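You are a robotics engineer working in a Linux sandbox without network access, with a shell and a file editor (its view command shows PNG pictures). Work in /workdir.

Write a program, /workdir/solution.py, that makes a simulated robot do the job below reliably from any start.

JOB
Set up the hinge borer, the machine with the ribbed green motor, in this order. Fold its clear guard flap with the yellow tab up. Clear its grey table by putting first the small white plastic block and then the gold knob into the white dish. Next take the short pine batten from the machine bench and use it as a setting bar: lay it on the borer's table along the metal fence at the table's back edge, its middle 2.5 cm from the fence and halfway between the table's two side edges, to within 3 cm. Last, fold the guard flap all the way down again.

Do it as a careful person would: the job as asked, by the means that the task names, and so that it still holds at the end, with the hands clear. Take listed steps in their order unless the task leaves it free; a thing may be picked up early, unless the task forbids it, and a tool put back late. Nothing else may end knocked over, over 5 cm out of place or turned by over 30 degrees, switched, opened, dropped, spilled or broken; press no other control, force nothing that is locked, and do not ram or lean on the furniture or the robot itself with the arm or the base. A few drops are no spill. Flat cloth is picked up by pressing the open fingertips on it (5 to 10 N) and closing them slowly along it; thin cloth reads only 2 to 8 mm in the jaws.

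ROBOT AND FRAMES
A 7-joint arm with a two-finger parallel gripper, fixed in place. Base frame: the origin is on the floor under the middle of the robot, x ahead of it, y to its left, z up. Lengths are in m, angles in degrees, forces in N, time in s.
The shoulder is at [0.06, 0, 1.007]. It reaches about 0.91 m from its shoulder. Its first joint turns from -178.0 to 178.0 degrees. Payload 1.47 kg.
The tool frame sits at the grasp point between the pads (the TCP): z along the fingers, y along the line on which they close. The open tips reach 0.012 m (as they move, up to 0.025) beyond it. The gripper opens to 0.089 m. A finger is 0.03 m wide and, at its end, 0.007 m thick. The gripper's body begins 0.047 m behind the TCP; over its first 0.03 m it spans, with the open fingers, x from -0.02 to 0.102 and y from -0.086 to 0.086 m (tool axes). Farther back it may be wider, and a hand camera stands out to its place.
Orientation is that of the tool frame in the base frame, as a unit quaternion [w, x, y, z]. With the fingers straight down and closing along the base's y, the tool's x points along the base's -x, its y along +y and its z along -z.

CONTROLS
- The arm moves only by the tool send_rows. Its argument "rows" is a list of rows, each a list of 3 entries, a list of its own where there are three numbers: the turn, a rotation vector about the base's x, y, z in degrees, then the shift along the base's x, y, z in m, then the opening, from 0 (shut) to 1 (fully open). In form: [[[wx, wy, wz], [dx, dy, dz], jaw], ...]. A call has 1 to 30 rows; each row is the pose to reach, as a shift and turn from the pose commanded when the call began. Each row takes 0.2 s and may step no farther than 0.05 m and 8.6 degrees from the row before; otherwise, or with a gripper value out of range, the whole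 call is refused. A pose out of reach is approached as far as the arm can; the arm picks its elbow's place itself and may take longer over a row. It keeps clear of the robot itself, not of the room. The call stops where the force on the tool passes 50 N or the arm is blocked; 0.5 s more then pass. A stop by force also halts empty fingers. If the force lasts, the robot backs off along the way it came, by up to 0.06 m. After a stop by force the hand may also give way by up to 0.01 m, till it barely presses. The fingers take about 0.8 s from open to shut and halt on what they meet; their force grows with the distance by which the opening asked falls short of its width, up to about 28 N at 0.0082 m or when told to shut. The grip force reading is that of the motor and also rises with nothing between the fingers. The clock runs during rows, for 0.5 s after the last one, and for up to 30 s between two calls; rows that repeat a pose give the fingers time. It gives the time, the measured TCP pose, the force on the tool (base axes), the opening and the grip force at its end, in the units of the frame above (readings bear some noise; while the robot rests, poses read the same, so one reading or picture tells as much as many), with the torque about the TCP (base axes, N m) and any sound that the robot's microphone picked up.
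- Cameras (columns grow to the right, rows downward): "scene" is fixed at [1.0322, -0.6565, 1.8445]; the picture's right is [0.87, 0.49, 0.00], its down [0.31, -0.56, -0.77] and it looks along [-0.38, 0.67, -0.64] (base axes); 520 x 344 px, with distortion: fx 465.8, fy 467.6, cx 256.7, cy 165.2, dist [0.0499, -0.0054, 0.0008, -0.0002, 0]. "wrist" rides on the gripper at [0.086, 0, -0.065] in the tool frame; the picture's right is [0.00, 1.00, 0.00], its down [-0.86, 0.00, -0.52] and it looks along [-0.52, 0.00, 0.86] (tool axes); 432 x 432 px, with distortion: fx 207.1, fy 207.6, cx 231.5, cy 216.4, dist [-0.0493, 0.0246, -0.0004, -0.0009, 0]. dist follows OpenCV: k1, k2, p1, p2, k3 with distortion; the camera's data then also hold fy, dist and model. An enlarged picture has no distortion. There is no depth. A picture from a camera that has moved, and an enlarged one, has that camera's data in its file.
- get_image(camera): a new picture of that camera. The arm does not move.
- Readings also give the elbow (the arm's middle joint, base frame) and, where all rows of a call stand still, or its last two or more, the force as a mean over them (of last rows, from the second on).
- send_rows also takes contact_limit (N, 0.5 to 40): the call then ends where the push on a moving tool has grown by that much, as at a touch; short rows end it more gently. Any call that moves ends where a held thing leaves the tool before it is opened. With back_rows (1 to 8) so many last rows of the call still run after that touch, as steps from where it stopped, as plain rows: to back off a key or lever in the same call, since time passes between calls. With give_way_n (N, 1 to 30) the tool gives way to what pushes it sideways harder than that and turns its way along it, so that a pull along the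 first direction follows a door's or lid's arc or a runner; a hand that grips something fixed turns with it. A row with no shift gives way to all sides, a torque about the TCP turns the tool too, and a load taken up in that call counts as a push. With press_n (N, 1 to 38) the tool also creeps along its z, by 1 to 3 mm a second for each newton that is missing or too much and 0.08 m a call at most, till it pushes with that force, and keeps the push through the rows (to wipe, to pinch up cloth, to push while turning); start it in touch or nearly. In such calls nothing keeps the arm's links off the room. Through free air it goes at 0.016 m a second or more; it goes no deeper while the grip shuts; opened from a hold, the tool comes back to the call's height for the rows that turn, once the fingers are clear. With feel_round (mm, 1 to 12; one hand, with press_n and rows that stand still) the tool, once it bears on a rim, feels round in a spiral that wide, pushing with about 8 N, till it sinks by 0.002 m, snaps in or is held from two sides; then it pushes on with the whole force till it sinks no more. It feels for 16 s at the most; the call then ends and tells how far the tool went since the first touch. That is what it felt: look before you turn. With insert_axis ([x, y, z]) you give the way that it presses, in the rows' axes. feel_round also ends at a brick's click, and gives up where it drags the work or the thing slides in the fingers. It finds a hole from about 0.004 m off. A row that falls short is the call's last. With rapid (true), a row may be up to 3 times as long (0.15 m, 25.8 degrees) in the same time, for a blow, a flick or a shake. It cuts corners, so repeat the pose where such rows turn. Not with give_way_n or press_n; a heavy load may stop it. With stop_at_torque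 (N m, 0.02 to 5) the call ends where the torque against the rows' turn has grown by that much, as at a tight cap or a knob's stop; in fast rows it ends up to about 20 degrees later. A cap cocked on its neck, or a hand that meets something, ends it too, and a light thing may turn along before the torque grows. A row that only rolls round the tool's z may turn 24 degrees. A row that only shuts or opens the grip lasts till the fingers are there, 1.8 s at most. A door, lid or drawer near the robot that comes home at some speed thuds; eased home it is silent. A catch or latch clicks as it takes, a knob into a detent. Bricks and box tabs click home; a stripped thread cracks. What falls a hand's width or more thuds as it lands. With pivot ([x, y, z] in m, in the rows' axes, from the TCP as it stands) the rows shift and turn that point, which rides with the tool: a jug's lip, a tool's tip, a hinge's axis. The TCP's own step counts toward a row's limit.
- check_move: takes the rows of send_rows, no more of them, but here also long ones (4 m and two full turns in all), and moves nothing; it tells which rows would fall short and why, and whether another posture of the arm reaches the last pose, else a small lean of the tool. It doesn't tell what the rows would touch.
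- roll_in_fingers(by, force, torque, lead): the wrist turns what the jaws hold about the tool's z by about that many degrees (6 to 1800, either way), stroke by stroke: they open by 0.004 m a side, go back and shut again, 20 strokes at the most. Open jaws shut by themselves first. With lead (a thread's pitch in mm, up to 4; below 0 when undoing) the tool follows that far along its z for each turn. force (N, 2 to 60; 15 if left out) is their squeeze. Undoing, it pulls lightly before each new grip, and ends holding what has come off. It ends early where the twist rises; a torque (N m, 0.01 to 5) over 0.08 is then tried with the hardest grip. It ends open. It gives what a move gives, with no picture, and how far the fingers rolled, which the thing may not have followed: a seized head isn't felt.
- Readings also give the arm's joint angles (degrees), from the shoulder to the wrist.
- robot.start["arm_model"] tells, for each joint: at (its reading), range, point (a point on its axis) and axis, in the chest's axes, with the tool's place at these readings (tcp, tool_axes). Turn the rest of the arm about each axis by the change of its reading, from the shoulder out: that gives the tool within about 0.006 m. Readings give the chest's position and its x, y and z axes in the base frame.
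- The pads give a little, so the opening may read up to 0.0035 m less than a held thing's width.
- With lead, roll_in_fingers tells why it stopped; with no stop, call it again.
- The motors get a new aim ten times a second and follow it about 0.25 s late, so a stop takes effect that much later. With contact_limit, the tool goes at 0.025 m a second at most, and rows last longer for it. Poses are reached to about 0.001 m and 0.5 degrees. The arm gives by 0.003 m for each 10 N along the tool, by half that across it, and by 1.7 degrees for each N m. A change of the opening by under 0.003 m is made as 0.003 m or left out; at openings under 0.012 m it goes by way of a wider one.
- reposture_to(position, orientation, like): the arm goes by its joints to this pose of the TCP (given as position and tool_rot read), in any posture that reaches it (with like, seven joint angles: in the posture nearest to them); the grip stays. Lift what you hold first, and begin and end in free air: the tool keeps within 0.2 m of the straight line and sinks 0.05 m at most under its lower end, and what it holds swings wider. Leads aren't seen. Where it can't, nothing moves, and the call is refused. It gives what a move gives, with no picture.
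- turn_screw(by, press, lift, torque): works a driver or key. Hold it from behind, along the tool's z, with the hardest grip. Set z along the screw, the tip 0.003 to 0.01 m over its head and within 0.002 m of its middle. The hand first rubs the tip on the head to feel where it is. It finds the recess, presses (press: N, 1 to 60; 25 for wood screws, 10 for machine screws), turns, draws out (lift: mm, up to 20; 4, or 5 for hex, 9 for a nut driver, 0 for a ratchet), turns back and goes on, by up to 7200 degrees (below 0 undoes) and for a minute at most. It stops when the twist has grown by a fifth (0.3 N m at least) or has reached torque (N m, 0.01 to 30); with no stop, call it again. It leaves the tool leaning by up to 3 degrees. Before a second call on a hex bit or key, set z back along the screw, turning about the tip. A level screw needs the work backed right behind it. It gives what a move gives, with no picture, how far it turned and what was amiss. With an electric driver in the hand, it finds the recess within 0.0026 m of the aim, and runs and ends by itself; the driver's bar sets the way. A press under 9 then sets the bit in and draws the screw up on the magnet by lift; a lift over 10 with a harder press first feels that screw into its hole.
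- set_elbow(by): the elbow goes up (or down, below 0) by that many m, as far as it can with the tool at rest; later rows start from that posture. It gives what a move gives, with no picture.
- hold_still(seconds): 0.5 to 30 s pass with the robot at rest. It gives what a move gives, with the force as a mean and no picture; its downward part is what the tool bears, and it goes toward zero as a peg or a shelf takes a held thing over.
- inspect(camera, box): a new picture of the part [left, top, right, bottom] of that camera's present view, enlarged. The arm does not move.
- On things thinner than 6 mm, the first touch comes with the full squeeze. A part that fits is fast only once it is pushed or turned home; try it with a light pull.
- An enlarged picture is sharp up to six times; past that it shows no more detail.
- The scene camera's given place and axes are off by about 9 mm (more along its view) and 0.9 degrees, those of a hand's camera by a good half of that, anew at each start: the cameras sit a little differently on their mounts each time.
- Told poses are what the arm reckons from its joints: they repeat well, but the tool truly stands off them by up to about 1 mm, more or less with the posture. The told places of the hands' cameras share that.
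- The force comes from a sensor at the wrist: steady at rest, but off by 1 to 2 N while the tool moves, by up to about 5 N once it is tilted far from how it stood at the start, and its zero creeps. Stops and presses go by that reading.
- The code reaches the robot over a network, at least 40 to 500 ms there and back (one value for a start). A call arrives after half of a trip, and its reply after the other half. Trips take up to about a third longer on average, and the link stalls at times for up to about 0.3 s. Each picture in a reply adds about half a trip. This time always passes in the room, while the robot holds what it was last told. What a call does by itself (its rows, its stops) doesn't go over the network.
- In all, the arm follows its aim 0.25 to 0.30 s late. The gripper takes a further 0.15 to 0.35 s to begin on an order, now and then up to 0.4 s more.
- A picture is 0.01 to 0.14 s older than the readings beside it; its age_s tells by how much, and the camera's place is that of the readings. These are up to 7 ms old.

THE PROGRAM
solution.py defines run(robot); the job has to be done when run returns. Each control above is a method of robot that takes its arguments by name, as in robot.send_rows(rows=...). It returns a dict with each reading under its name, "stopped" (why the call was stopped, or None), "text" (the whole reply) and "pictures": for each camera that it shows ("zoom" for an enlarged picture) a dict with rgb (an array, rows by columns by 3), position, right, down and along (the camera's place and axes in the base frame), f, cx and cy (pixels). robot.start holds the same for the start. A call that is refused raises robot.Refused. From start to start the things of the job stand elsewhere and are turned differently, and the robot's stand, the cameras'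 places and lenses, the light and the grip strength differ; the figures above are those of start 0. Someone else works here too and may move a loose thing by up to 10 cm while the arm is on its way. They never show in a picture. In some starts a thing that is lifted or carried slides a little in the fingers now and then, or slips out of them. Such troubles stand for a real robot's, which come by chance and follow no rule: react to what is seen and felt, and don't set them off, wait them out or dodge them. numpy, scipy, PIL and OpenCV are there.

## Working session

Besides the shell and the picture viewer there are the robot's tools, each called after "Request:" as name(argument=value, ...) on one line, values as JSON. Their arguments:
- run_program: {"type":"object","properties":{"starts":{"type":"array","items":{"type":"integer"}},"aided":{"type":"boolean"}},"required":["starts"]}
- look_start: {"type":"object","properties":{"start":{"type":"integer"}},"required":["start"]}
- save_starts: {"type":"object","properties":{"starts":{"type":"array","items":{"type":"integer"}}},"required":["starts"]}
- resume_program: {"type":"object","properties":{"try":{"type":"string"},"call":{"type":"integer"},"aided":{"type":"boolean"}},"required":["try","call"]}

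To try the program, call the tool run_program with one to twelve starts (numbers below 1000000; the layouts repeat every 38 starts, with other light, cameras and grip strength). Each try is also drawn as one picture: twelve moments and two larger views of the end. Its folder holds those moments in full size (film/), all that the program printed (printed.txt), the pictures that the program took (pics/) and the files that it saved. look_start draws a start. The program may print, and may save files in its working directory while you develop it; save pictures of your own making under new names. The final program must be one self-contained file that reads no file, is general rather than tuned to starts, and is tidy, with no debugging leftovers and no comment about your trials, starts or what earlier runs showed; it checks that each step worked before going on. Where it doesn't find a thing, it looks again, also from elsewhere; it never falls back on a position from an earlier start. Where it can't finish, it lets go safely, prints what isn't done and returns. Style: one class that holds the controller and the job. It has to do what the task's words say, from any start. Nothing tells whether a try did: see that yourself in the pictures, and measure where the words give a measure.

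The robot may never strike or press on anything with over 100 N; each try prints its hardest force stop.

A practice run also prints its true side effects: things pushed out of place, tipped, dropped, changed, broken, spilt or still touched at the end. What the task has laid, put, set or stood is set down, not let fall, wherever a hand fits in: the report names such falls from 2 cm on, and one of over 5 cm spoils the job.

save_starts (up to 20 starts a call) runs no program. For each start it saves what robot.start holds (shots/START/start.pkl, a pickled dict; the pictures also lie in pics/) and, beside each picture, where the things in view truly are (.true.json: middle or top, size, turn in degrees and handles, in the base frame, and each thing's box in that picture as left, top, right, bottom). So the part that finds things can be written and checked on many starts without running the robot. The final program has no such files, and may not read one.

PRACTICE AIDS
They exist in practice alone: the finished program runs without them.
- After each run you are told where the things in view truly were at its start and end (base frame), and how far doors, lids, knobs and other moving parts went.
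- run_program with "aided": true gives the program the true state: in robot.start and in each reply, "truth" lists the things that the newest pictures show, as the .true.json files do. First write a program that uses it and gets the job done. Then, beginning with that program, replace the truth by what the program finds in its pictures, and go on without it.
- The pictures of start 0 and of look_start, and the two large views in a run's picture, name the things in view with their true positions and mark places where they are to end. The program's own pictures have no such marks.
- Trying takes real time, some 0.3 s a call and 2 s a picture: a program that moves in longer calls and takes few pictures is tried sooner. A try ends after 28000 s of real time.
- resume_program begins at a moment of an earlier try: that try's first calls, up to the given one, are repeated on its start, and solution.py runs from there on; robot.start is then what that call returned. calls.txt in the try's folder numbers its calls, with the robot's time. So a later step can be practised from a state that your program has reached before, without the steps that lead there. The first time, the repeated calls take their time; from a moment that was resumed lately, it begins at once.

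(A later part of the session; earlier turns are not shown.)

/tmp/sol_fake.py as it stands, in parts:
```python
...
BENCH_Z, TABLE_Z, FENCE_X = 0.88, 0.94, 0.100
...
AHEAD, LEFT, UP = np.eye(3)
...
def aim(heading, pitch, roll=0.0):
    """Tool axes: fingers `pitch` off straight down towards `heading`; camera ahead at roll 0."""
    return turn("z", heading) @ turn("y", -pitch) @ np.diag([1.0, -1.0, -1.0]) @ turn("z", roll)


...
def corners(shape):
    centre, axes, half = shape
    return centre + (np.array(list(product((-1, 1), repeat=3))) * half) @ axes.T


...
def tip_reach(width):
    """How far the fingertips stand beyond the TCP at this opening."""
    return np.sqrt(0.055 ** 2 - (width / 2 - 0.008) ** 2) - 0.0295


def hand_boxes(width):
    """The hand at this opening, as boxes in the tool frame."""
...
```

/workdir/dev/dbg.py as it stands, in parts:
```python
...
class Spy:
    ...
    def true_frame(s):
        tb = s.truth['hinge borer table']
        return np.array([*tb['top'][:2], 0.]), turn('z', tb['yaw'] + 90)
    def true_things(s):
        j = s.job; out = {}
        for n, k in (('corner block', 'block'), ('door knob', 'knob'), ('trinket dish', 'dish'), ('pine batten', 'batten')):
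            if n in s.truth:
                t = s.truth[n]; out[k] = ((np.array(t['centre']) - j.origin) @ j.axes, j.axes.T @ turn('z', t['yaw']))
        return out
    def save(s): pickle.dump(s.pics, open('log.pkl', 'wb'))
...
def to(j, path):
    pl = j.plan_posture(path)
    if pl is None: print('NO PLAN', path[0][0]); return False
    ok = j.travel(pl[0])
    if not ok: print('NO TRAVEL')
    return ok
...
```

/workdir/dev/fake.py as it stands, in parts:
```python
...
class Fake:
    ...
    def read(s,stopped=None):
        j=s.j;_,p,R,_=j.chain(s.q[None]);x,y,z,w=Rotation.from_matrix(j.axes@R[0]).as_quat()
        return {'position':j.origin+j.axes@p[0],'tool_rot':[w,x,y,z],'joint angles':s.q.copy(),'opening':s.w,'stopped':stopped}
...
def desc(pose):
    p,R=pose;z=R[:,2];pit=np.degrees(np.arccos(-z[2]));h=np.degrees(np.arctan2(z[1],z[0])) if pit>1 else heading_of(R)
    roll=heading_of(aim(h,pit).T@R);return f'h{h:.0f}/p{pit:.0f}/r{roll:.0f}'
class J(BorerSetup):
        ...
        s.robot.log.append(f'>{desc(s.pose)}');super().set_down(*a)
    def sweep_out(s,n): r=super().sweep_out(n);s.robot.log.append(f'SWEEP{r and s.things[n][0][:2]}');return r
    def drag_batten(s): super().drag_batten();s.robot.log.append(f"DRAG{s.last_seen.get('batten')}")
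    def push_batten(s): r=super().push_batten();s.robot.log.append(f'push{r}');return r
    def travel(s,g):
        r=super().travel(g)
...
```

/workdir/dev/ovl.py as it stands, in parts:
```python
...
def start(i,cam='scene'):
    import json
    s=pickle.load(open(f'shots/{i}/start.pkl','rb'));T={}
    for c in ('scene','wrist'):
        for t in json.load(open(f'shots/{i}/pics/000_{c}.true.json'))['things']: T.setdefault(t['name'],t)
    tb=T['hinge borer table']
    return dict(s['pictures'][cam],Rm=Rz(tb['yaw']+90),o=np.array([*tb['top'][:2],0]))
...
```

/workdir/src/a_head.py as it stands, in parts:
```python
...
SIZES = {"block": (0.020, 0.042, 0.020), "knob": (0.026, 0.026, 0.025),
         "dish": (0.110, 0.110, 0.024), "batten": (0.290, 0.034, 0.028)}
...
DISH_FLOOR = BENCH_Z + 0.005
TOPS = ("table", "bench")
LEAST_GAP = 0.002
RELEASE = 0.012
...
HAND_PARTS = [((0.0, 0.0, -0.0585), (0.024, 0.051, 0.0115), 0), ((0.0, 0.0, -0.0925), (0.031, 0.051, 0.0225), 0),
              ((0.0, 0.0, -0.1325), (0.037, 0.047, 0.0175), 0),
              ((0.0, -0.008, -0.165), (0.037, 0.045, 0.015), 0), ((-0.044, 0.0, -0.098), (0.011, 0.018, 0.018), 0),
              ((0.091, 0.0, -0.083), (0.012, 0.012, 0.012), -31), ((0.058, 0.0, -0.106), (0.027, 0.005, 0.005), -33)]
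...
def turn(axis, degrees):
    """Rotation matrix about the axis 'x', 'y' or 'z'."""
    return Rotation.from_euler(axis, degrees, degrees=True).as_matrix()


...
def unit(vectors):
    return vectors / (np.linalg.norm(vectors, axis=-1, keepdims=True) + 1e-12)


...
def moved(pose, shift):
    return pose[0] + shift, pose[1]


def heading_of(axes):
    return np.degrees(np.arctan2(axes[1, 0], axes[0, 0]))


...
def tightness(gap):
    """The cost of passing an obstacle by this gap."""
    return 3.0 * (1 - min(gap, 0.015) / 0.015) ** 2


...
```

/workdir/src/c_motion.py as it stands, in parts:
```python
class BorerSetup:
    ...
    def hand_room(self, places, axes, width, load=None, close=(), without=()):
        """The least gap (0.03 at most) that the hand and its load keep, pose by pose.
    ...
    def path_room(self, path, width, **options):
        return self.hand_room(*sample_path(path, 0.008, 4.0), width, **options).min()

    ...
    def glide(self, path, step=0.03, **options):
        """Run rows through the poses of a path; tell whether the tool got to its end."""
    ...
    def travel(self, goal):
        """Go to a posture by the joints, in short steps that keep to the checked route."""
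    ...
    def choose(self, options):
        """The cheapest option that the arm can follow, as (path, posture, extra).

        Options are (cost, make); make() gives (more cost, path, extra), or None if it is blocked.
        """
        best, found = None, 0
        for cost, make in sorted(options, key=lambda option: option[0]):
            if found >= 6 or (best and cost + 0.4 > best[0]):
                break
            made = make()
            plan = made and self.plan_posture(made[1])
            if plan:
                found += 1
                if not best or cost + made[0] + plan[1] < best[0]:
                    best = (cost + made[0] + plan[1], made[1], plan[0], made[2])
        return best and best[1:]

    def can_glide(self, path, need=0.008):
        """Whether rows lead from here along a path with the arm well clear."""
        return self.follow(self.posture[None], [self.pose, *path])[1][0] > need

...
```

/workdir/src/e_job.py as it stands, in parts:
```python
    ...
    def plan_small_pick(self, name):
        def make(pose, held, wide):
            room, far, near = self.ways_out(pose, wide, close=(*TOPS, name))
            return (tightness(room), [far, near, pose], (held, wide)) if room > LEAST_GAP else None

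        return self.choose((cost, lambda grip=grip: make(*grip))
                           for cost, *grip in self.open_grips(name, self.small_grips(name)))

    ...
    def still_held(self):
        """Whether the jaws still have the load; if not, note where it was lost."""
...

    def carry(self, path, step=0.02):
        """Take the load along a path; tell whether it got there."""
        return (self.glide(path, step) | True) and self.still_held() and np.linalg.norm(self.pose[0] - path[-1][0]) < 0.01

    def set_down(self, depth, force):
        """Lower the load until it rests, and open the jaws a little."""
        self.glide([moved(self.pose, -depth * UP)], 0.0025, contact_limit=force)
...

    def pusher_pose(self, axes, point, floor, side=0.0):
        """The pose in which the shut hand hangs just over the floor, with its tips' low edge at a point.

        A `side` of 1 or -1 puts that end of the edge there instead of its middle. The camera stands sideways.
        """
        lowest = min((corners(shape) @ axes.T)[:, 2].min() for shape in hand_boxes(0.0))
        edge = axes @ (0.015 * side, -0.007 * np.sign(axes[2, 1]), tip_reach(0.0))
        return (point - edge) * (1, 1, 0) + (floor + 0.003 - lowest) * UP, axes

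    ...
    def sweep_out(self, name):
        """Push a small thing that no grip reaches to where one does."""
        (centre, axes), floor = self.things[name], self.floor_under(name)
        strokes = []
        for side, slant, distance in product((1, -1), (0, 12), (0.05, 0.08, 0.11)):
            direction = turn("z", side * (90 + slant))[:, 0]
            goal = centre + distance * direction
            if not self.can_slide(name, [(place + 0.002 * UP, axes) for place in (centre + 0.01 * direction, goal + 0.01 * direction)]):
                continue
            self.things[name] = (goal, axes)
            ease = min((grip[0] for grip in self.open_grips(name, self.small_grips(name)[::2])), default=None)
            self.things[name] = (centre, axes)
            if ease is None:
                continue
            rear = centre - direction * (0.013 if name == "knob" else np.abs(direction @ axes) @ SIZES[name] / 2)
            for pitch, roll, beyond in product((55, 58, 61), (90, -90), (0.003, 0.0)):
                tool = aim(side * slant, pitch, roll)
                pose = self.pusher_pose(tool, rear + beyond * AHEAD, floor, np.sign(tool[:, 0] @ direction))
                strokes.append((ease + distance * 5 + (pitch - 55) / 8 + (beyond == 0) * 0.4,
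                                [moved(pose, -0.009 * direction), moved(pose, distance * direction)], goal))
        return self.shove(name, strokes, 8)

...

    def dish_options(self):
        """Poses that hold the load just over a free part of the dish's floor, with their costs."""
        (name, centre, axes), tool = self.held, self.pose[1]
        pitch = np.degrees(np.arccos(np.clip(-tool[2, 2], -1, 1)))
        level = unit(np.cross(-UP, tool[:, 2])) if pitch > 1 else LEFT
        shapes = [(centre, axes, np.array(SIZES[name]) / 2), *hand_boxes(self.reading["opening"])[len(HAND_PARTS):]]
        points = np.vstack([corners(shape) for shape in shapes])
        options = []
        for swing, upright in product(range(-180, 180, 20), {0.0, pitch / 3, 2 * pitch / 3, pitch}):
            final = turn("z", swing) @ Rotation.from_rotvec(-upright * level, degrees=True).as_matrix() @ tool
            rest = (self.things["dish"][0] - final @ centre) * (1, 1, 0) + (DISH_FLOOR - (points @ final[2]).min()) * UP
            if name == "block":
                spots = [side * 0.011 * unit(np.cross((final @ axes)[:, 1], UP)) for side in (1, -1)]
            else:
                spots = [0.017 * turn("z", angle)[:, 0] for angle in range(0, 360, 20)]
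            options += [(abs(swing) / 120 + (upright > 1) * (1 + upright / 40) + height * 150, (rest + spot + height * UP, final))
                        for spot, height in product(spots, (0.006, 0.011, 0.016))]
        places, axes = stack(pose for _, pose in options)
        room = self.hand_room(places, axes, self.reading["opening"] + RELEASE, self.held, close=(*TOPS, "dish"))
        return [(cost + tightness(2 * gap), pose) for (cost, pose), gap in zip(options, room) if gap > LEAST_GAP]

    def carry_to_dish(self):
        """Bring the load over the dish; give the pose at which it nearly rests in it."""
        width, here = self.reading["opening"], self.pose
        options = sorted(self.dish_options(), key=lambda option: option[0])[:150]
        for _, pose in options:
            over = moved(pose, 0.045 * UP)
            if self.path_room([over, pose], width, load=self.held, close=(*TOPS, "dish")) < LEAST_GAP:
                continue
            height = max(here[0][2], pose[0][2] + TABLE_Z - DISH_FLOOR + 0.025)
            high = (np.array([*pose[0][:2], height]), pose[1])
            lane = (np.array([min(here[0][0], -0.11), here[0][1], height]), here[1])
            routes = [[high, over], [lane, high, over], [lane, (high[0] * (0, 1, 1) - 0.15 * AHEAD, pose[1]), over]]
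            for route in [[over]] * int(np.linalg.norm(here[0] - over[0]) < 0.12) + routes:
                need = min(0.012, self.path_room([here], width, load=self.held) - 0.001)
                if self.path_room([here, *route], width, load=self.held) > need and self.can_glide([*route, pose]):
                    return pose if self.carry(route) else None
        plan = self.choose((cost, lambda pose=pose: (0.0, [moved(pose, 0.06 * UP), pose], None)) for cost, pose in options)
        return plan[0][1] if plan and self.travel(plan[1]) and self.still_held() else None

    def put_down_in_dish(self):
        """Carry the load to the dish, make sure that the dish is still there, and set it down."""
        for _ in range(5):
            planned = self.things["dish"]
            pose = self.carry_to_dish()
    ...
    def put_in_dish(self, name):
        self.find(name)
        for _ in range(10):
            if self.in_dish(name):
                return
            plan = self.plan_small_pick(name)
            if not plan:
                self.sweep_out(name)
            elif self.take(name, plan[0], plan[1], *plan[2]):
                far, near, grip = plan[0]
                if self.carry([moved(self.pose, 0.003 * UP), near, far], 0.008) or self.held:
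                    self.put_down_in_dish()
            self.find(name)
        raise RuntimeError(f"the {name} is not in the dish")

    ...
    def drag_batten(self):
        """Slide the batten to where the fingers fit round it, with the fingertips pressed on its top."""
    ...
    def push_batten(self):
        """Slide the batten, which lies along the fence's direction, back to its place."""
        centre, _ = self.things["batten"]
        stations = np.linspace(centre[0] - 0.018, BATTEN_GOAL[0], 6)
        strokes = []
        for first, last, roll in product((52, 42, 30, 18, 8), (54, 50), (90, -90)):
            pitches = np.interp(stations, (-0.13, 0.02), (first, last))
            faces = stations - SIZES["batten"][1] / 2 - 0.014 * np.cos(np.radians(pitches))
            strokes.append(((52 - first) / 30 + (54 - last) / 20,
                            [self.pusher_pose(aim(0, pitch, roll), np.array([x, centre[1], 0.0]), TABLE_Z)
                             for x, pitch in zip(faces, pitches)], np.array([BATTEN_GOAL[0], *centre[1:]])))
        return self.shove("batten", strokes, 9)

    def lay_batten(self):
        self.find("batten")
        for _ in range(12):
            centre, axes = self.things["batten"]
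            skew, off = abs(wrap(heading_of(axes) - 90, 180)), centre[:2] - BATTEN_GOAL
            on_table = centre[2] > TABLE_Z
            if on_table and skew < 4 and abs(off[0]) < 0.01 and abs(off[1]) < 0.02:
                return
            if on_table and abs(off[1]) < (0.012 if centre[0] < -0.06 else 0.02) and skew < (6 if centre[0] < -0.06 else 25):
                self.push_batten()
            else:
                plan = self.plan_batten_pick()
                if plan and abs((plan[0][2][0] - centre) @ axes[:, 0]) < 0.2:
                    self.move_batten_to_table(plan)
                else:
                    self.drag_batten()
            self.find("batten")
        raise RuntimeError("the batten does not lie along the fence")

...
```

```bash
cd /workdir && export OMP_NUM_THREADS=1 OPENBLAS_NUM_THREADS=1 && cat > dev/edit.py <<'EOF'
import re
class F:
    def __init__(s,p): s.p=p;s.s=open(p).read()
    def __enter__(s): return s
    def __exit__(s,*a):
        if a[0] is None: open(s.p,'w').write(s.s)
    def rep(s,a,b,n=1):
        assert s.s.count(a)>=1,('missing',a);assert n is None or s.s.count(a)==n,(s.s.count(a),a);s.s=s.s.replace(a,b)
    def sub(s,name,new):
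        m=re.search(r'    def '+name+r'\(.*?(?=\n    def |\n    @|\n    # -----|\n\n\ndef |\Z)',s.s,re.S);assert m,name
        s.s=s.s[:m.start()]+(new.strip('\n')+'\n' if new.strip() else '')+s.s[m.end()+(0 if new.strip() else 1):]
    def fun(s,name,new):
        m=re.search(r'\ndef '+name+r'\(.*?(?=\n\n\n|\n*\Z)',s.s,re.S);assert m,name
        s.s=s.s[:m.start()]+('\n'+new.strip('\n') if new.strip() else '')+s.s[m.end()+(0 if new.strip() else 2):]
EOF
cat > dev/t.py <<'EOF'
from edit import F
with F('src/e_job.py') as f:
    f.sub('pusher_pose','''
    def pusher_pose(self, axes, point, floor, direction):
        """The pose in which the shut hand hangs just over the floor, its tips' leading low corner at a point."""
        lowest = min((corners(shape) @ axes.T)[:, 2].min() for shape in hand_boxes(0.0))
        tips = np.array(list(product((-0.015, 0.015), (-0.007, 0.007), (tip_reach(0.0),)))) @ axes.T
        tips = tips[np.argsort(tips[:, 2])[:2]]
        lead = tips[tips @ direction > (tips @ direction).max() - 0.002].mean(0)
        return (point - lead) * (1, 1, 0) + (floor + 0.0022 - lowest) * UP, axes
''')
    f.rep('''            for pitch, roll, beyond in product((55, 58, 61), (90, -90), (0.003, 0.0)):
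                tool = aim(side * slant, pitch, roll)
                pose = self.pusher_pose(tool, rear + beyond * AHEAD, floor, np.sign(tool[:, 0] @ direction))
                strokes.append((ease + distance * 5 + (pitch - 55) / 8 + (beyond == 0) * 0.4,
''','''            for (pitch, roll, cost), beyond in product(((56, 90, 0.0), (56, -90, 0.0), (65, 40 * side, 1.0)), (0.004, 0.001)):
                pose = self.pusher_pose(aim(side * slant, pitch, roll), rear + beyond * AHEAD, floor, direction)
                strokes.append((ease + cost + distance * 5 - beyond * 100,
''')
    f.rep("np.array([x, centre[1], 0.0]), TABLE_Z)","np.array([x, centre[1], 0.0]), TABLE_Z, AHEAD)")
    f.rep("            plan = self.plan_small_pick(name)\n","            plan = self.plan_small_pick(name)\n")
with F('dev/fake.py') as f:
    f.rep("np.arccos(-z[2])","np.arccos(np.clip(-z[2],-1,1))")
    f.rep("r=super().sweep_out(n);s.robot.log.append(f'SWEEP{r and s.things[n][0][:2]}');return r","""
        r=super().sweep_out(n);s.robot.log.append(f'SWEEP{r and s.things[n][0][:2]}')
        if not r: raise RuntimeError('sweep')""")
    f.rep("""super().drag_batten();s.robot.log.append(f"DRAG{s.last_seen.get('batten')}")""","""
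        super().drag_batten();s.robot.log.append(f"DRAG{s.last_seen.get('batten')}")
        if 'batten' not in s.last_seen: raise RuntimeError('drag')""")
EOF
python3 dev/t.py; time timeout 570 python3 dev/fake.py 2>&1 | tail -50
```

```text
0 FAIL the dish cannot be reached 4s rep14 room24 block[h-29/p55/r0 w42/66 gap14] >h-49/p55/r0 knob[h-105/p0/r-0 w26/50 gap19]
1 ok 15s rep29 room26 block[h-74/p44/r180 w20/44 gap19] >h-74/p44/r180 knob[h-75/p24/r180 w26/50 gap15] jointcarry >h5/p24/r180 batten[h0/p28/r180 w34/62 gap14 off2] >h90/p28/r180 pushTrue
2 ok 8s rep24 room14 block[h-86/p0/r0 w42/66 gap22] >h-86/p0/r0 knob[h-30/p24/r180 w26/50 gap11] >h-70/p24/r180 batten[h0/p0/r0 w34/62 gap16 off0] >h-90/p0/r-0 pushTrue
3 ok 10s rep24 room21 block[h-124/p0/r0 w42/66 gap22] >h-124/p0/r0 knob[h-105/p24/r180 w26/50 gap15] jointcarry >h-105/p24/r-180 batten[h0/p0/r0 w34/62 gap22 off0] >h-90/p0/r-0 pushTrue
4 ok 26s rep22 room11 block[h35/p44/r180 w20/44 gap17] >h35/p44/r180 knob[h0/p66/r0 w26/50 gap13] >h-60/p44/r-0 batten[h-33/p18/r-34 w34/62 gap4 off4] >h57/p18/r-34 pushTrue
5 FAIL the dish cannot be reached 3s rep12 room18 block[h77/p35/r180 w42/66 gap19] >h37/p35/r180 knob[h15/p0/r0 w26/50 gap15]
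6 ok 100s rep19 room11 block[h-73/p0/r-0 w42/66 gap13] >h-73/p0/r0 knob[h-45/p35/r180 w26/50 gap19] >h-45/p35/r-180 batten[h-12/p41/r-15 w34/62 gap17 off25] NOROUTE batten[h-12/p41/r-15 w34/62 gap17 off25] >h78/p41/r-15 pushTrue
7 ok 37s rep29 room22 block[h-71/p12/r0 w42/66 gap22] jointcarry >h-51/p12/r0 knob[h0/p55/r0 w26/50 gap14] jointcarry >h-20/p55/r0 batten[h-0/p28/r0 w34/62 gap27 off6] >h-90/p28/r0 pushTrue
8 ok 12s rep27 room16 block[h-5/p12/r180 w42/66 gap6] >h-5/p12/r180 knob[h0/p12/r0 w26/50 gap5] jointcarry >h-0/p12/r-0 batten[h52/p25/r55 w34/48 gap4 off2] >h-38/p25/r55 pushTrue
9 FAIL the dish cannot be reached 3s rep13 room9 block[h9/p0/r0 w42/66 gap16] >h-51/p0/r0 knob[h-180/p0/r0 w26/50 gap20]
10 ok 20s rep22 room12 block[h-31/p12/r0 w42/66 gap22] >h-31/p12/r-0 SWEEP[0.082 0.124] knob[h0/p66/r0 w26/50 gap9] jointcarry >h-0/p66/r-0 batten[h52/p25/r55 w34/48 gap4 off2] >h-38/p25/r55 pushTrue
11 FAIL the dish cannot be reached 3s rep11 room13 block[h-45/p35/r180 w42/66 gap14] >h-65/p35/r-180 knob[h-180/p0/r0 w26/50 gap19]
12 ok 10s rep21 room8 block[h6/p0/r0 w42/66 gap22] >h26/p0/r0 knob[h90/p44/r180 w26/50 gap15] >h10/p44/r180 batten[h0/p0/r0 w34/62 gap13 off0] >h-90/p0/r-0 pushTrue
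13 ok 100s rep11 room14 block[h-12/p0/r0 w42/66 gap22] >h8/p0/r0 knob[h30/p12/r0 w26/50 gap19] >h130/p0/r0 DRAG[-0.208 -0.302  0.894] DRAG[-0.208 -0.322  0.894] batten[h-0/p0/r0 w34/62 gap21 off20] >h-90/p0/r-0 pushTrue
14 ok 12s rep22 room10 block[h59/p24/r180 w20/44 gap14] >h59/p24/r180 SWEEP[0.084 0.122] knob[h0/p66/r0 w26/50 gap7] >h-20/p66/r0 batten[h0/p15/r0 w34/48 gap21 off2] >h-90/p15/r0 pushTrue
15 FAIL the dish cannot be reached 3s rep13 room27 block[h-26/p12/r0 w42/66 gap22] >h-26/p12/r-0 knob[h-120/p0/r0 w26/50 gap18]
16 FAIL the dish cannot be reached 50s rep7 room28 block[h-117/p0/r0 w42/66 gap16]
17 FAIL the dish cannot be reached 3s rep11 room26 block[h-145/p0/r0 w42/66 gap22] >h-145/p0/r0 knob[h-135/p0/r0 w26/50 gap19]
18 ok 12s rep22 room12 block[h-57/p44/r180 w42/66 gap9] >h-57/p44/r180 knob[h-105/p0/r-0 w26/50 gap19] jointcarry >h-65/p0/r-0 DRAG[-0.047 -0.347  0.894] batten[h-0/p0/r0 w34/62 gap13 off0] >h-90/p0/r-0 pushTrue
19 ok 28s rep33 room10 block[h44/p35/r180 w42/66 gap15] >h44/p35/r180 SWEEP[0.061 0.09 ] knob[h-15/p55/r0 w26/50 gap12] >h-35/p37/r0 batten[h12/p41/r15 w34/62 gap14 off45] >h-78/p41/r15 pushTrue
20 ok 12s rep20 room25 block[h-23/p35/r180 w42/66 gap16] >h-83/p35/r180 knob[h-30/p24/r180 w26/50 gap14] >h-90/p24/r-180 batten[h33/p18/r34 w34/62 gap14 off2] >h-57/p18/r34 pushTrue
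21 ok 9s rep17 room13 block[h-23/p0/r-0 w42/66 gap22] >h57/p0/r-0 knob[h-60/p44/r180 w26/50 gap16] >h-120/p15/r-180 batten[h90/p10/r90 w34/48 gap15 off0] >h0/p10/r90 pushTrue
22 ok 12s rep21 room16 block[h62/p35/r180 w42/66 gap16] >h42/p35/r180 knob[h-75/p66/r-0 w26/40 gap2] >h45/p22/r-0 batten[h-0/p40/r0 w34/62 gap21 off7] >h-90/p40/r0 pushTrue
23 ok 15s rep15 room21 block[h27/p44/r180 w42/66 gap17] >h27/p44/r180 SWEEP[0.081 0.135] knob[h0/p66/r0 w26/50 gap9] >h-0/p66/r-0 batten[h-0/p15/r0 w34/62 gap20 off2] >h-90/p15/r0 pushTrue
24 ok 22s rep41 room6 block[h85/p44/r180 w42/66 gap7] >h85/p44/r180 knob[h-15/p55/r0 w26/50 gap14] jointcarry >h-75/p37/r0 batten[h-180/p0/r0 w34/48 gap13 off-0] >h-90/p0/r-0 pushTrue
25 ok 11s rep30 room20 block[h-2/p0/r-0 w42/66 gap22] >h-2/p0/r0 knob[h0/p12/r0 w26/50 gap16] jointcarry >h-0/p12/r-0 batten[h0/p0/r0 w34/62 gap22 off0] >h-90/p0/r-0 pushTrue
26 ok 14s rep26 room14 block[h-8/p0/r-0 w42/66 gap18] >h52/p0/r-0 knob[h-105/p35/r180 w26/50 gap16] jointcarry >h55/p0/r0 batten[h-0/p0/r0 w34/62 gap20 off0] >h-90/p0/r-0 pushTrue
27 ok 36s rep26 room16 block[h18/p0/r0 w42/66 gap22] jointcarry >h98/p0/r0 knob[h-105/p12/r180 w26/50 gap19] jointcarry >h-25/p8/r180 batten[h0/p28/r180 w34/62 gap12 off26] >h90/p28/r180 pushTrue
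28 FAIL the dish cannot be reached 3s rep10 room24 block[h33/p0/r-0 w42/66 gap13] >h33/p0/r-0 knob[h-105/p0/r-0 w26/50 gap19]
29 FAIL the dish cannot be reached 16s rep10 room18 block[h-130/p0/r-0 w42/66 gap22]
30 ok 19s rep36 room11 block[h-108/p0/r-0 w42/66 gap22] jointcarry >h172/p0/r0 SWEEP[0.068 0.133] knob[h0/p12/r0 w26/50 gap13] jointcarry >h-60/p4/r0 batten[h0/p0/r0 w34/62 gap11 off0] >h-90/p0/r0 pushTrue
31 ok 26s rep16 room15 block[h-36/p44/r180 w42/66 gap11] >h-36/p44/r-180 knob[h-45/p44/r180 w26/50 gap14] >h-85/p29/r-180 DRAG[ 0.045 -0.35   0.894] batten[h0/p15/r0 w34/62 gap20 off2] >h-90/p15/r0 pushTrue
32 FAIL the dish cannot be reached 30s rep7 room28 block[h84/p12/r180 w42/66 gap13]
33 ok 19s rep35 room6 block[h-135/p0/r0 w42/66 gap22] jointcarry >h-75/p0/r-0 knob[h-90/p24/r180 w26/50 gap16] jointcarry >h-90/p24/r-180 batten[h-8/p53/r-13 w34/62 gap11 off67] >h-98/p53/r-13 pushTrue
34 ok 16s rep24 room3 block[h-71/p0/r0 w42/66 gap17] >h-71/p0/r-0 knob[h30/p35/r180 w26/50 gap18] >h150/p0/r0 batten[h0/p0/r0 w34/62 gap18 off-20] >h-90/p0/r-0 pushTrue
35 FAIL the dish cannot be reached 3s rep13 room21 block[h-78/p0/r-0 w42/66 gap22] >h-78/p0/r-0 knob[h-15/p0/r-0 w26/50 gap16]
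36 FAIL the dish cannot be reached 20s rep16 room2 block[h-76/p0/r-0 w42/66 gap13] jointcarry >h-156/p0/r-0 knob[h0/p12/r0 w26/50 gap19]
37 FAIL the dish cannot be reached 4s rep16 room6 block[h-80/p0/r0 w42/66 gap22] jointcarry >h-140/p0/r-0 knob[h-105/p0/r-0 w26/50 gap19]
real	6m14.816s
user	12m5.013s
sys	0m8.965s
```

```bash
cd /workdir && export OMP_NUM_THREADS=1 OPENBLAS_NUM_THREADS=1 && cat > dev/t.py <<'EOF'
from edit import F
with F('src/e_job.py') as f:
    f.sub('dish_options','''
    def dish_turns(self):
        """Orientations in which the hand might come to the dish, the most natural first."""
        place, tool = self.pose
        shoulder = (self.chest - self.origin) @ self.axes
        before, after = (np.degrees(np.arctan2(*(point - shoulder)[1::-1])) for point in (place, self.things["dish"][0]))
        pitch = np.degrees(np.arccos(np.clip(-tool[2, 2], -1, 1)))
        level = unit(np.cross(-UP, tool[:, 2]))
        turns = []
        for swing, upright, lean in product(range(-180, 180, 20), {0, 15 * (pitch // 30), 15 * (pitch // 15)}, (0, 15, 30)):
            final = (turn("z", after) @ turn("y", -lean) @ turn("z", swing - before)
                     @ Rotation.from_rotvec(-upright * level, degrees=True).as_matrix() @ tool)
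            turns.append((abs(swing) / 100 + (upright + lean > 0) * 0.7 + (upright + lean) / 40, final))
        return sorted(turns, key=lambda option: option[0])

    def dish_path(self, final):
        """The way down to where the load hangs just over a free part of the dish's floor: (cost, path, None)."""
        (name, centre, axes), width = self.held, self.reading["opening"]
        shapes = [(centre, axes, np.array(SIZES[name]) / 2), *hand_boxes(width)[len(HAND_PARTS):]]
        lowest = min((corners(shape) @ final[2]).min() for shape in shapes)
        rest = (self.things["dish"][0] - final @ centre) * (1, 1, 0) + (DISH_FLOOR - lowest) * UP
        if name == "block":
            spots = [side * 0.012 * unit(np.cross((final @ axes)[:, 1], UP)) for side in (1, -1)]
        else:
            spots = [radius * turn("z", angle)[:, 0] for radius in (0.017, 0.021) for angle in range(0, 360, 20)]
        offsets = np.array([spot + height * UP for spot, height in product(spots, (0.006, 0.010, 0.014, 0.018))])
        near = {"load": self.held, "close": (*TOPS, "dish")}
        room = self.hand_room(rest + offsets, np.tile(final, (len(offsets), 1, 1)), width + RELEASE, **near)
        costs = offsets[:, 2] * 150 + [tightness(2 * gap) if gap > LEAST_GAP else np.inf for gap in room]
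        pose = (rest + offsets[np.argmin(costs)], final)
        path = [moved(pose, 0.045 * UP), pose]
        return (costs.min(), path, None) if costs.min() < np.inf and self.path_room(path, width, **near) > LEAST_GAP else None
''')
    f.sub('carry_to_dish','''
    def carry_to_dish(self):
        """Bring the load over the dish, low and straight if the arm allows; give the pose to let it down to."""
        width, here, turns = self.reading["opening"], self.pose, self.dish_turns()
        need = min(0.012, self.path_room([here], width, load=self.held) - 0.001)
        best = (np.inf,)
        for cost, final in turns:
            made = cost + 1.0 < best[0] and self.dish_path(final)
            if made and cost + made[0] < best[0]:
                over, pose = made[1]
                height = max(here[0][2], pose[0][2] + TABLE_Z - DISH_FLOOR + 0.025)
                high = (np.array([*pose[0][:2], height]), final)
                lane = (np.array([min(here[0][0], -0.11), here[0][1], height]), here[1])
                routes = [[high, over], [lane, high, over], [lane, (high[0] * (0, 1, 1) - 0.15 * AHEAD, final), over]]
                for route in [[over]] * int(np.linalg.norm(here[0] - over[0]) < 0.12) + routes:
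                    if self.path_room([here, *route], width, load=self.held) > need and self.can_glide([*route, pose]):
                        best = (cost + made[0], route, pose)
                        break
        if best[0] < np.inf:
            return best[2] if self.carry(best[1]) else None
        plan = self.choose((cost, lambda final=final: self.dish_path(final)) for cost, final in turns)
        return plan[0][1] if plan and self.travel(plan[1]) and self.still_held() else None
''')
    f.sub('carry','''
    def carry(self, path, step=0.02):
        """Take the load along a path; tell whether it got there."""
        arrived = self.glide(path, step)
        return self.still_held() and arrived
''')
    f.rep("if plan and abs((plan[0][2][0] - centre) @ axes[:, 0]) < 0.2:","if plan:")
EOF
python3 dev/t.py
cat > dev/aid.py <<'EOF'


class Aided(BorerSetup):
    def sync(self, names=None):
        for k, v in self.robot.true_things().items():
            if (names is None or k in names) and not (self.held and self.held[0] == k): self.things[k] = v
    def snap(self, scene=False):
        r = self.robot.get_image(camera='wrist'); seen = {t['name'] for t in r['truth']}
        if scene: seen |= {t['name'] for t in self.robot.get_image(camera='scene')['truth']}
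        return seen
    def survey(self):
        self.origin, self.axes = self.robot.true_frame(); self.sync()
    def measure_guard(self, goal):
        self.snap(True); g = self.robot.truth['hinge borer guard']['now']; print('GUARD', g); return g
    def look(self, name):
        self.snap(); self.sync([name]); return True
    def find(self, name):
        self.snap(True); self.sync()
        full = dict(block='corner block', knob='door knob', dish='trinket dish', batten='pine batten')[name]
        print('FIND', name, self.things[name][0], round(heading_of(self.things[name][1])), 'tilt', self.robot.truth[full]['tilt'])
    def take(self, name, path, *a):
        print('TAKE', name, desc(path[2]), a[1:]); r = super().take(name, path, *a); print('TOOK', r); return r
def desc(pose):
    p,R=pose;z=R[:,2];pit=np.degrees(np.arccos(np.clip(-z[2],-1,1)));h=np.degrees(np.arctan2(z[1],z[0])) if pit>1 else heading_of(R)
    roll=heading_of(aim(h,pit).T@R);return f'h{h:.0f}/p{pit:.0f}/r{roll:.0f}'
def run(robot):
    s = Spy(robot); j = Aided(s); s.job = j
    try: j.run(); print('DONE')
    except RuntimeError as e: print('FAILED', e)
    finally: s.save()
EOF
cat src/a_head.py <(echo; echo) src/c_motion.py <(echo) src/e_job.py dev/dbg.py dev/aid.py > solution.py
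timeout 300 python3 dev/fake.py 0 5 9 16 29 32 36 37 2>&1 | tail -50
```

```text
0 ok 12s rep22 room24 block[h-29/p55/r0 w42/66 gap14] >h-64/p55/r0 knob[h-105/p0/r-0 w26/50 gap19] >h-49/p15/r17 batten[h0/p52/r0 w34/62 gap16 off27] >h90/p52/r-0 pushTrue
5 ok 16s rep21 room18 block[h77/p35/r180 w42/66 gap19] >h27/p35/r180 knob[h15/p0/r0 w26/50 gap15] jointcarry >h23/p0/r-0 batten[h-12/p41/r-15 w34/62 gap15 off105] >h-102/p41/r-15 pushTrue
9 ok 14s rep21 room10 block[h9/p0/r0 w42/66 gap16] >h-35/p0/r-0 knob[h-180/p0/r0 w26/50 gap20] >h-44/p15/r171 DRAG[ 0.054 -0.349  0.894] batten[h0/p0/r0 w34/62 gap19 off0] >h-90/p0/r-0 pushTrue
16 ok 7s rep17 room18 block[h-117/p0/r0 w42/66 gap16] >h-54/p15/r118 knob[h-120/p0/r0 w26/50 gap19] >h-54/p15/r115 batten[h180/p0/r0 w34/48 gap22 off0] >h-90/p0/r-0 pushTrue
29 ok 25s rep32 room1 block[h-130/p0/r-0 w42/66 gap22] >h-58/p15/r110 knob[h45/p0/r0 w26/50 gap11] jointcarry >h-58/p15/r-56 batten[h-0/p52/r0 w34/62 gap18 off107] >h-90/p52/r0 pushTrue
32 ok 7s rep13 room14 block[h84/p12/r180 w42/66 gap13] >h-35/p29/r94 knob[h-105/p0/r-0 w26/50 gap16] >h-59/p30/r115 batten[h-180/p0/r0 w34/62 gap23 off0] >h-90/p0/r-0 pushTrue
36 ok 11s rep24 room14 block[h-76/p0/r-0 w42/66 gap13] >h-39/p15/r75 knob[h-15/p12/r0 w26/50 gap17] >h-64/p27/r91 batten[h0/p52/r0 w34/62 gap20 off67] >h90/p52/r-0 pushTrue
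37 ok 12s rep24 room25 block[h-80/p0/r0 w42/66 gap22] >h-55/p15/r62 knob[h-105/p0/r-0 w26/50 gap19] jointcarry >h-55/p30/r121 batten[h-18/p30/r159 w34/62 gap13 off6] >h72/p30/r159 pushTrue
```

Request:
run_program(starts=[14], aided=true)

```text
start 14: the program ran to its end; ended at 183 s after 105 calls; force stops 0; side effects: none; picture: runs/010_start14/film.png
truly, at the start (base frame, m): hinge borer guard middle [0.626, 0.3, 1.071], turned to -0.0 degrees (shut 0.0, open 100.0); corner block middle [0.663, 0.195, 0.95], turned -31.0 degrees; trinket dish middle [0.51, -0.147, 0.892], turned -10.0 degrees; door knob middle [0.701, 0.312, 0.952], turned 173.0 degrees; pine batten middle [0.682, -0.046, 0.894], turned -180.0 degrees; hinge borer table top [0.617, 0.3, 0.94], turned -90.0 degrees
truly, at the end (base frame, m): hinge borer guard middle [0.625, 0.3, 1.072], turned to 2.2 degrees (shut 0.0, open 100.0); corner block middle [0.511, -0.154, 0.898], turned -57.0 degrees; trinket dish middle [0.505, -0.145, 0.892], turned -6.0 degrees; door knob middle [0.492, -0.135, 0.9], turned 136.0 degrees; pine batten middle [0.69, 0.3, 0.954], turned 90.0 degrees; hinge borer table top [0.617, 0.3, 0.94], turned -90.0 degrees; hinge borer spindle middle [0.695, 0.3, 1.058], turned to 0.0 degrees (shut 0.0, open 360.0); hinge borer head middle [0.776, 0.3, 1.193], slid to -0.0 (shut 0.0, open 0.075); hinge borer switch middle [0.746, 0.095, 1.004], turned to -0.0 degrees (shut 0.0, open 50.0); spare bits drawer middle [0.546, 0.343, 0.75], slid to 0.0 (shut 0.0, open 0.338); stay unit middle [0.5, 0.676, 0.927], turned 90.0 degrees
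truly, parts that move: hinge borer guard turns from 0 (shut) to 100 (open) degrees: -0 at the start, -0 to 100 on the way, 2.2 at the end; hinge borer spindle turns from 0 (shut) to 360 (open) degrees: 0 at the start, 0 to 0 on the way, 0 at the end; hinge borer head slides from 0 (shut) to 75 (open) mm: -0 at the start, -0 to -0 on the way, -0 at the end; hinge borer switch turns from 0 (shut) to 50 (open) degrees: -0 at the start, -0 to -0 on the way, -0 at the end; hinge borer feed lever turns from 0 (shut) to 50 (open) degrees: -0 at the start, -0 to -0 on the way, -0 at the end; spare bits drawer slides from 0 (shut) to 338 (open) mm: 0 at the start, 0 to 0 on the way, 0 at the end; pillar drill guard turns from 0 (shut) to 95 (open) degrees: 90 at the start, 90 to 90 on the way, 90 at the end; pillar drill quill slides from 0 (shut) to 70 (open) mm: -0 at the start, -0 to -0 on the way, -0 at the end
 z [ 0.   -0.26 -0.97] F [ 0.  -0.6  0.1] op 0.0456 0.1 q [-85, -20, 119, 92, 5, 87, 124]    
FIND batten [-0.114 -0.001  0.954] 90 tilt 0
84 send t140 [-0.1746  0.0111  1.032 ] z [-0.   -0.26 -0.97] F [ 0.  -0.1  0.1] op 0.0 17.6 q [-85, -20, 119, 91, 5, 87, 123]    
85 repo t142 [-0.1573 -0.0292  1.0701] z [ 0.43 -0.42 -0.8 ] F [ 0.2 -0.5  0.2] op 0.0 17.8 q [-43, -22, 83, 108, -16, 71, 83] 1.1   
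86 repo t144 [-0.1587 -0.0364  1.0917] z [ 0.71 -0.31 -0.63] F [-0.4 -0.6 -0.3] op 0.0 17.8 q [0, -20, 46, 125, -40, 56, 45] 0.7   
87 repo t146 [-0.2004 -0.0011  1.0269] z [ 0.79  0.   -0.62] F [ 0.2 -0.4 -0.3] op 0.0 17.6 q [42, -21, 10, 142, -63, 40, 6] 1.1   
89 send t147 [-0.2008 -0.0005  0.9861] z [ 0.79  0.   -0.62] F [-0.1 -0.5 -0.2] op 0.0 17.9 q [40, -17, 11, 144, -70, 38, 15]    
90 send t150 [-0.1726 -0.0018  0.9647] z [ 0.79 -0.   -0.62] F [ 0.  -0.3 -0.1] op 0.0 18.4 q [37, -11, 10, 142, -78, 35, 20]  {'contact_limit': 5}  
91 send t156 [-0.0352 -0.0011  0.965 ] z [ 0.8  -0.01 -0.6 ] F [-0.2 -0.4 -0.3] op 0.0 17.7 q [30, 8, 4, 122, -86, 28, 17]  {'contact_limit': 9}  
92 send t160 [ 0.0334 -0.0011  0.9647] z [ 0.81  0.   -0.59] F [ 0.  -0.9 -0.6] op 0.0 17.9 q [27, 18, 2, 110, -86, 24, 13]  {'contact_limit': 9}  
93 send t162 [-0.0177  0.06    0.987 ] z [ 0.81 -0.   -0.59] F [-0.3 -0.4 -0.8] op 0.0 18.1 q [33, 15, 8, 110, -79, 34, 11]    
FIND batten [0.073 0.    0.954] 90 tilt 0
96 send t165 [-0.0183  0.0592  0.9872] z [ 0.81 -0.   -0.59] F [ 0.4 -0.4  0.8] op 0.0716 0.0 q [33, 15, 8, 111, -79, 34, 11]    
97 repo t167 [-0.1114  0.2163  1.0674] z [ 0.69  0.24 -0.69] F [ 0.  -0.3 -0.5] op 0.0716 0.1 q [45, 16, 11, 97, -50, 37, -14] 0.7   
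98 repo t170 [-0.0713 -0.0012  1.1681] z [ 0.71 -0.   -0.71] F [ 0.  -0.4 -0.4] op 0.0716 0.1 q [37, -7, 2, 108, -37, 48, 57] 2.9   
99 send t172 [-0.048   0.002   1.1443] z [ 0.71  0.   -0.71] F [ 0.  -0.5 -0.4] op 0.0716 0.3 q [36, -3, 2, 108, -38, 44, 58]  {'contact_limit': 6}  
100 send t174 [-0.0472  0.0007  1.144 ] z [ 0.71 -0.   -0.71] F [ 0.3 -1.7 -0.2] op 0.05 22.3 q [36, -3, 2, 108, -38, 44, 58]    
101 send t178 [-0.0175  0.0007  1.0641] z [ 0.99  0.01 -0.13] F [-2.2 -3.4  7.2] op 0.05 21.5 q [33, 4, 6, 124, -121, 46, 137]    
102 send t181 [-0.0174  0.0007  1.064 ] z [ 0.99  0.01 -0.13] F [-0.4 -0.7 -0.2] op 0.0716 0.1 q [33, 4, 6, 124, -121, 46, 137]    
103 send t182 [-0.0519  0.0004  1.0626] z [ 0.99  0.   -0.14] F [-0.1 -0.6 -0.3] op 0.0716 0.0 q [34, -1, 8, 129, -117, 49, 135]    
GUARD 2.2
DONE
```

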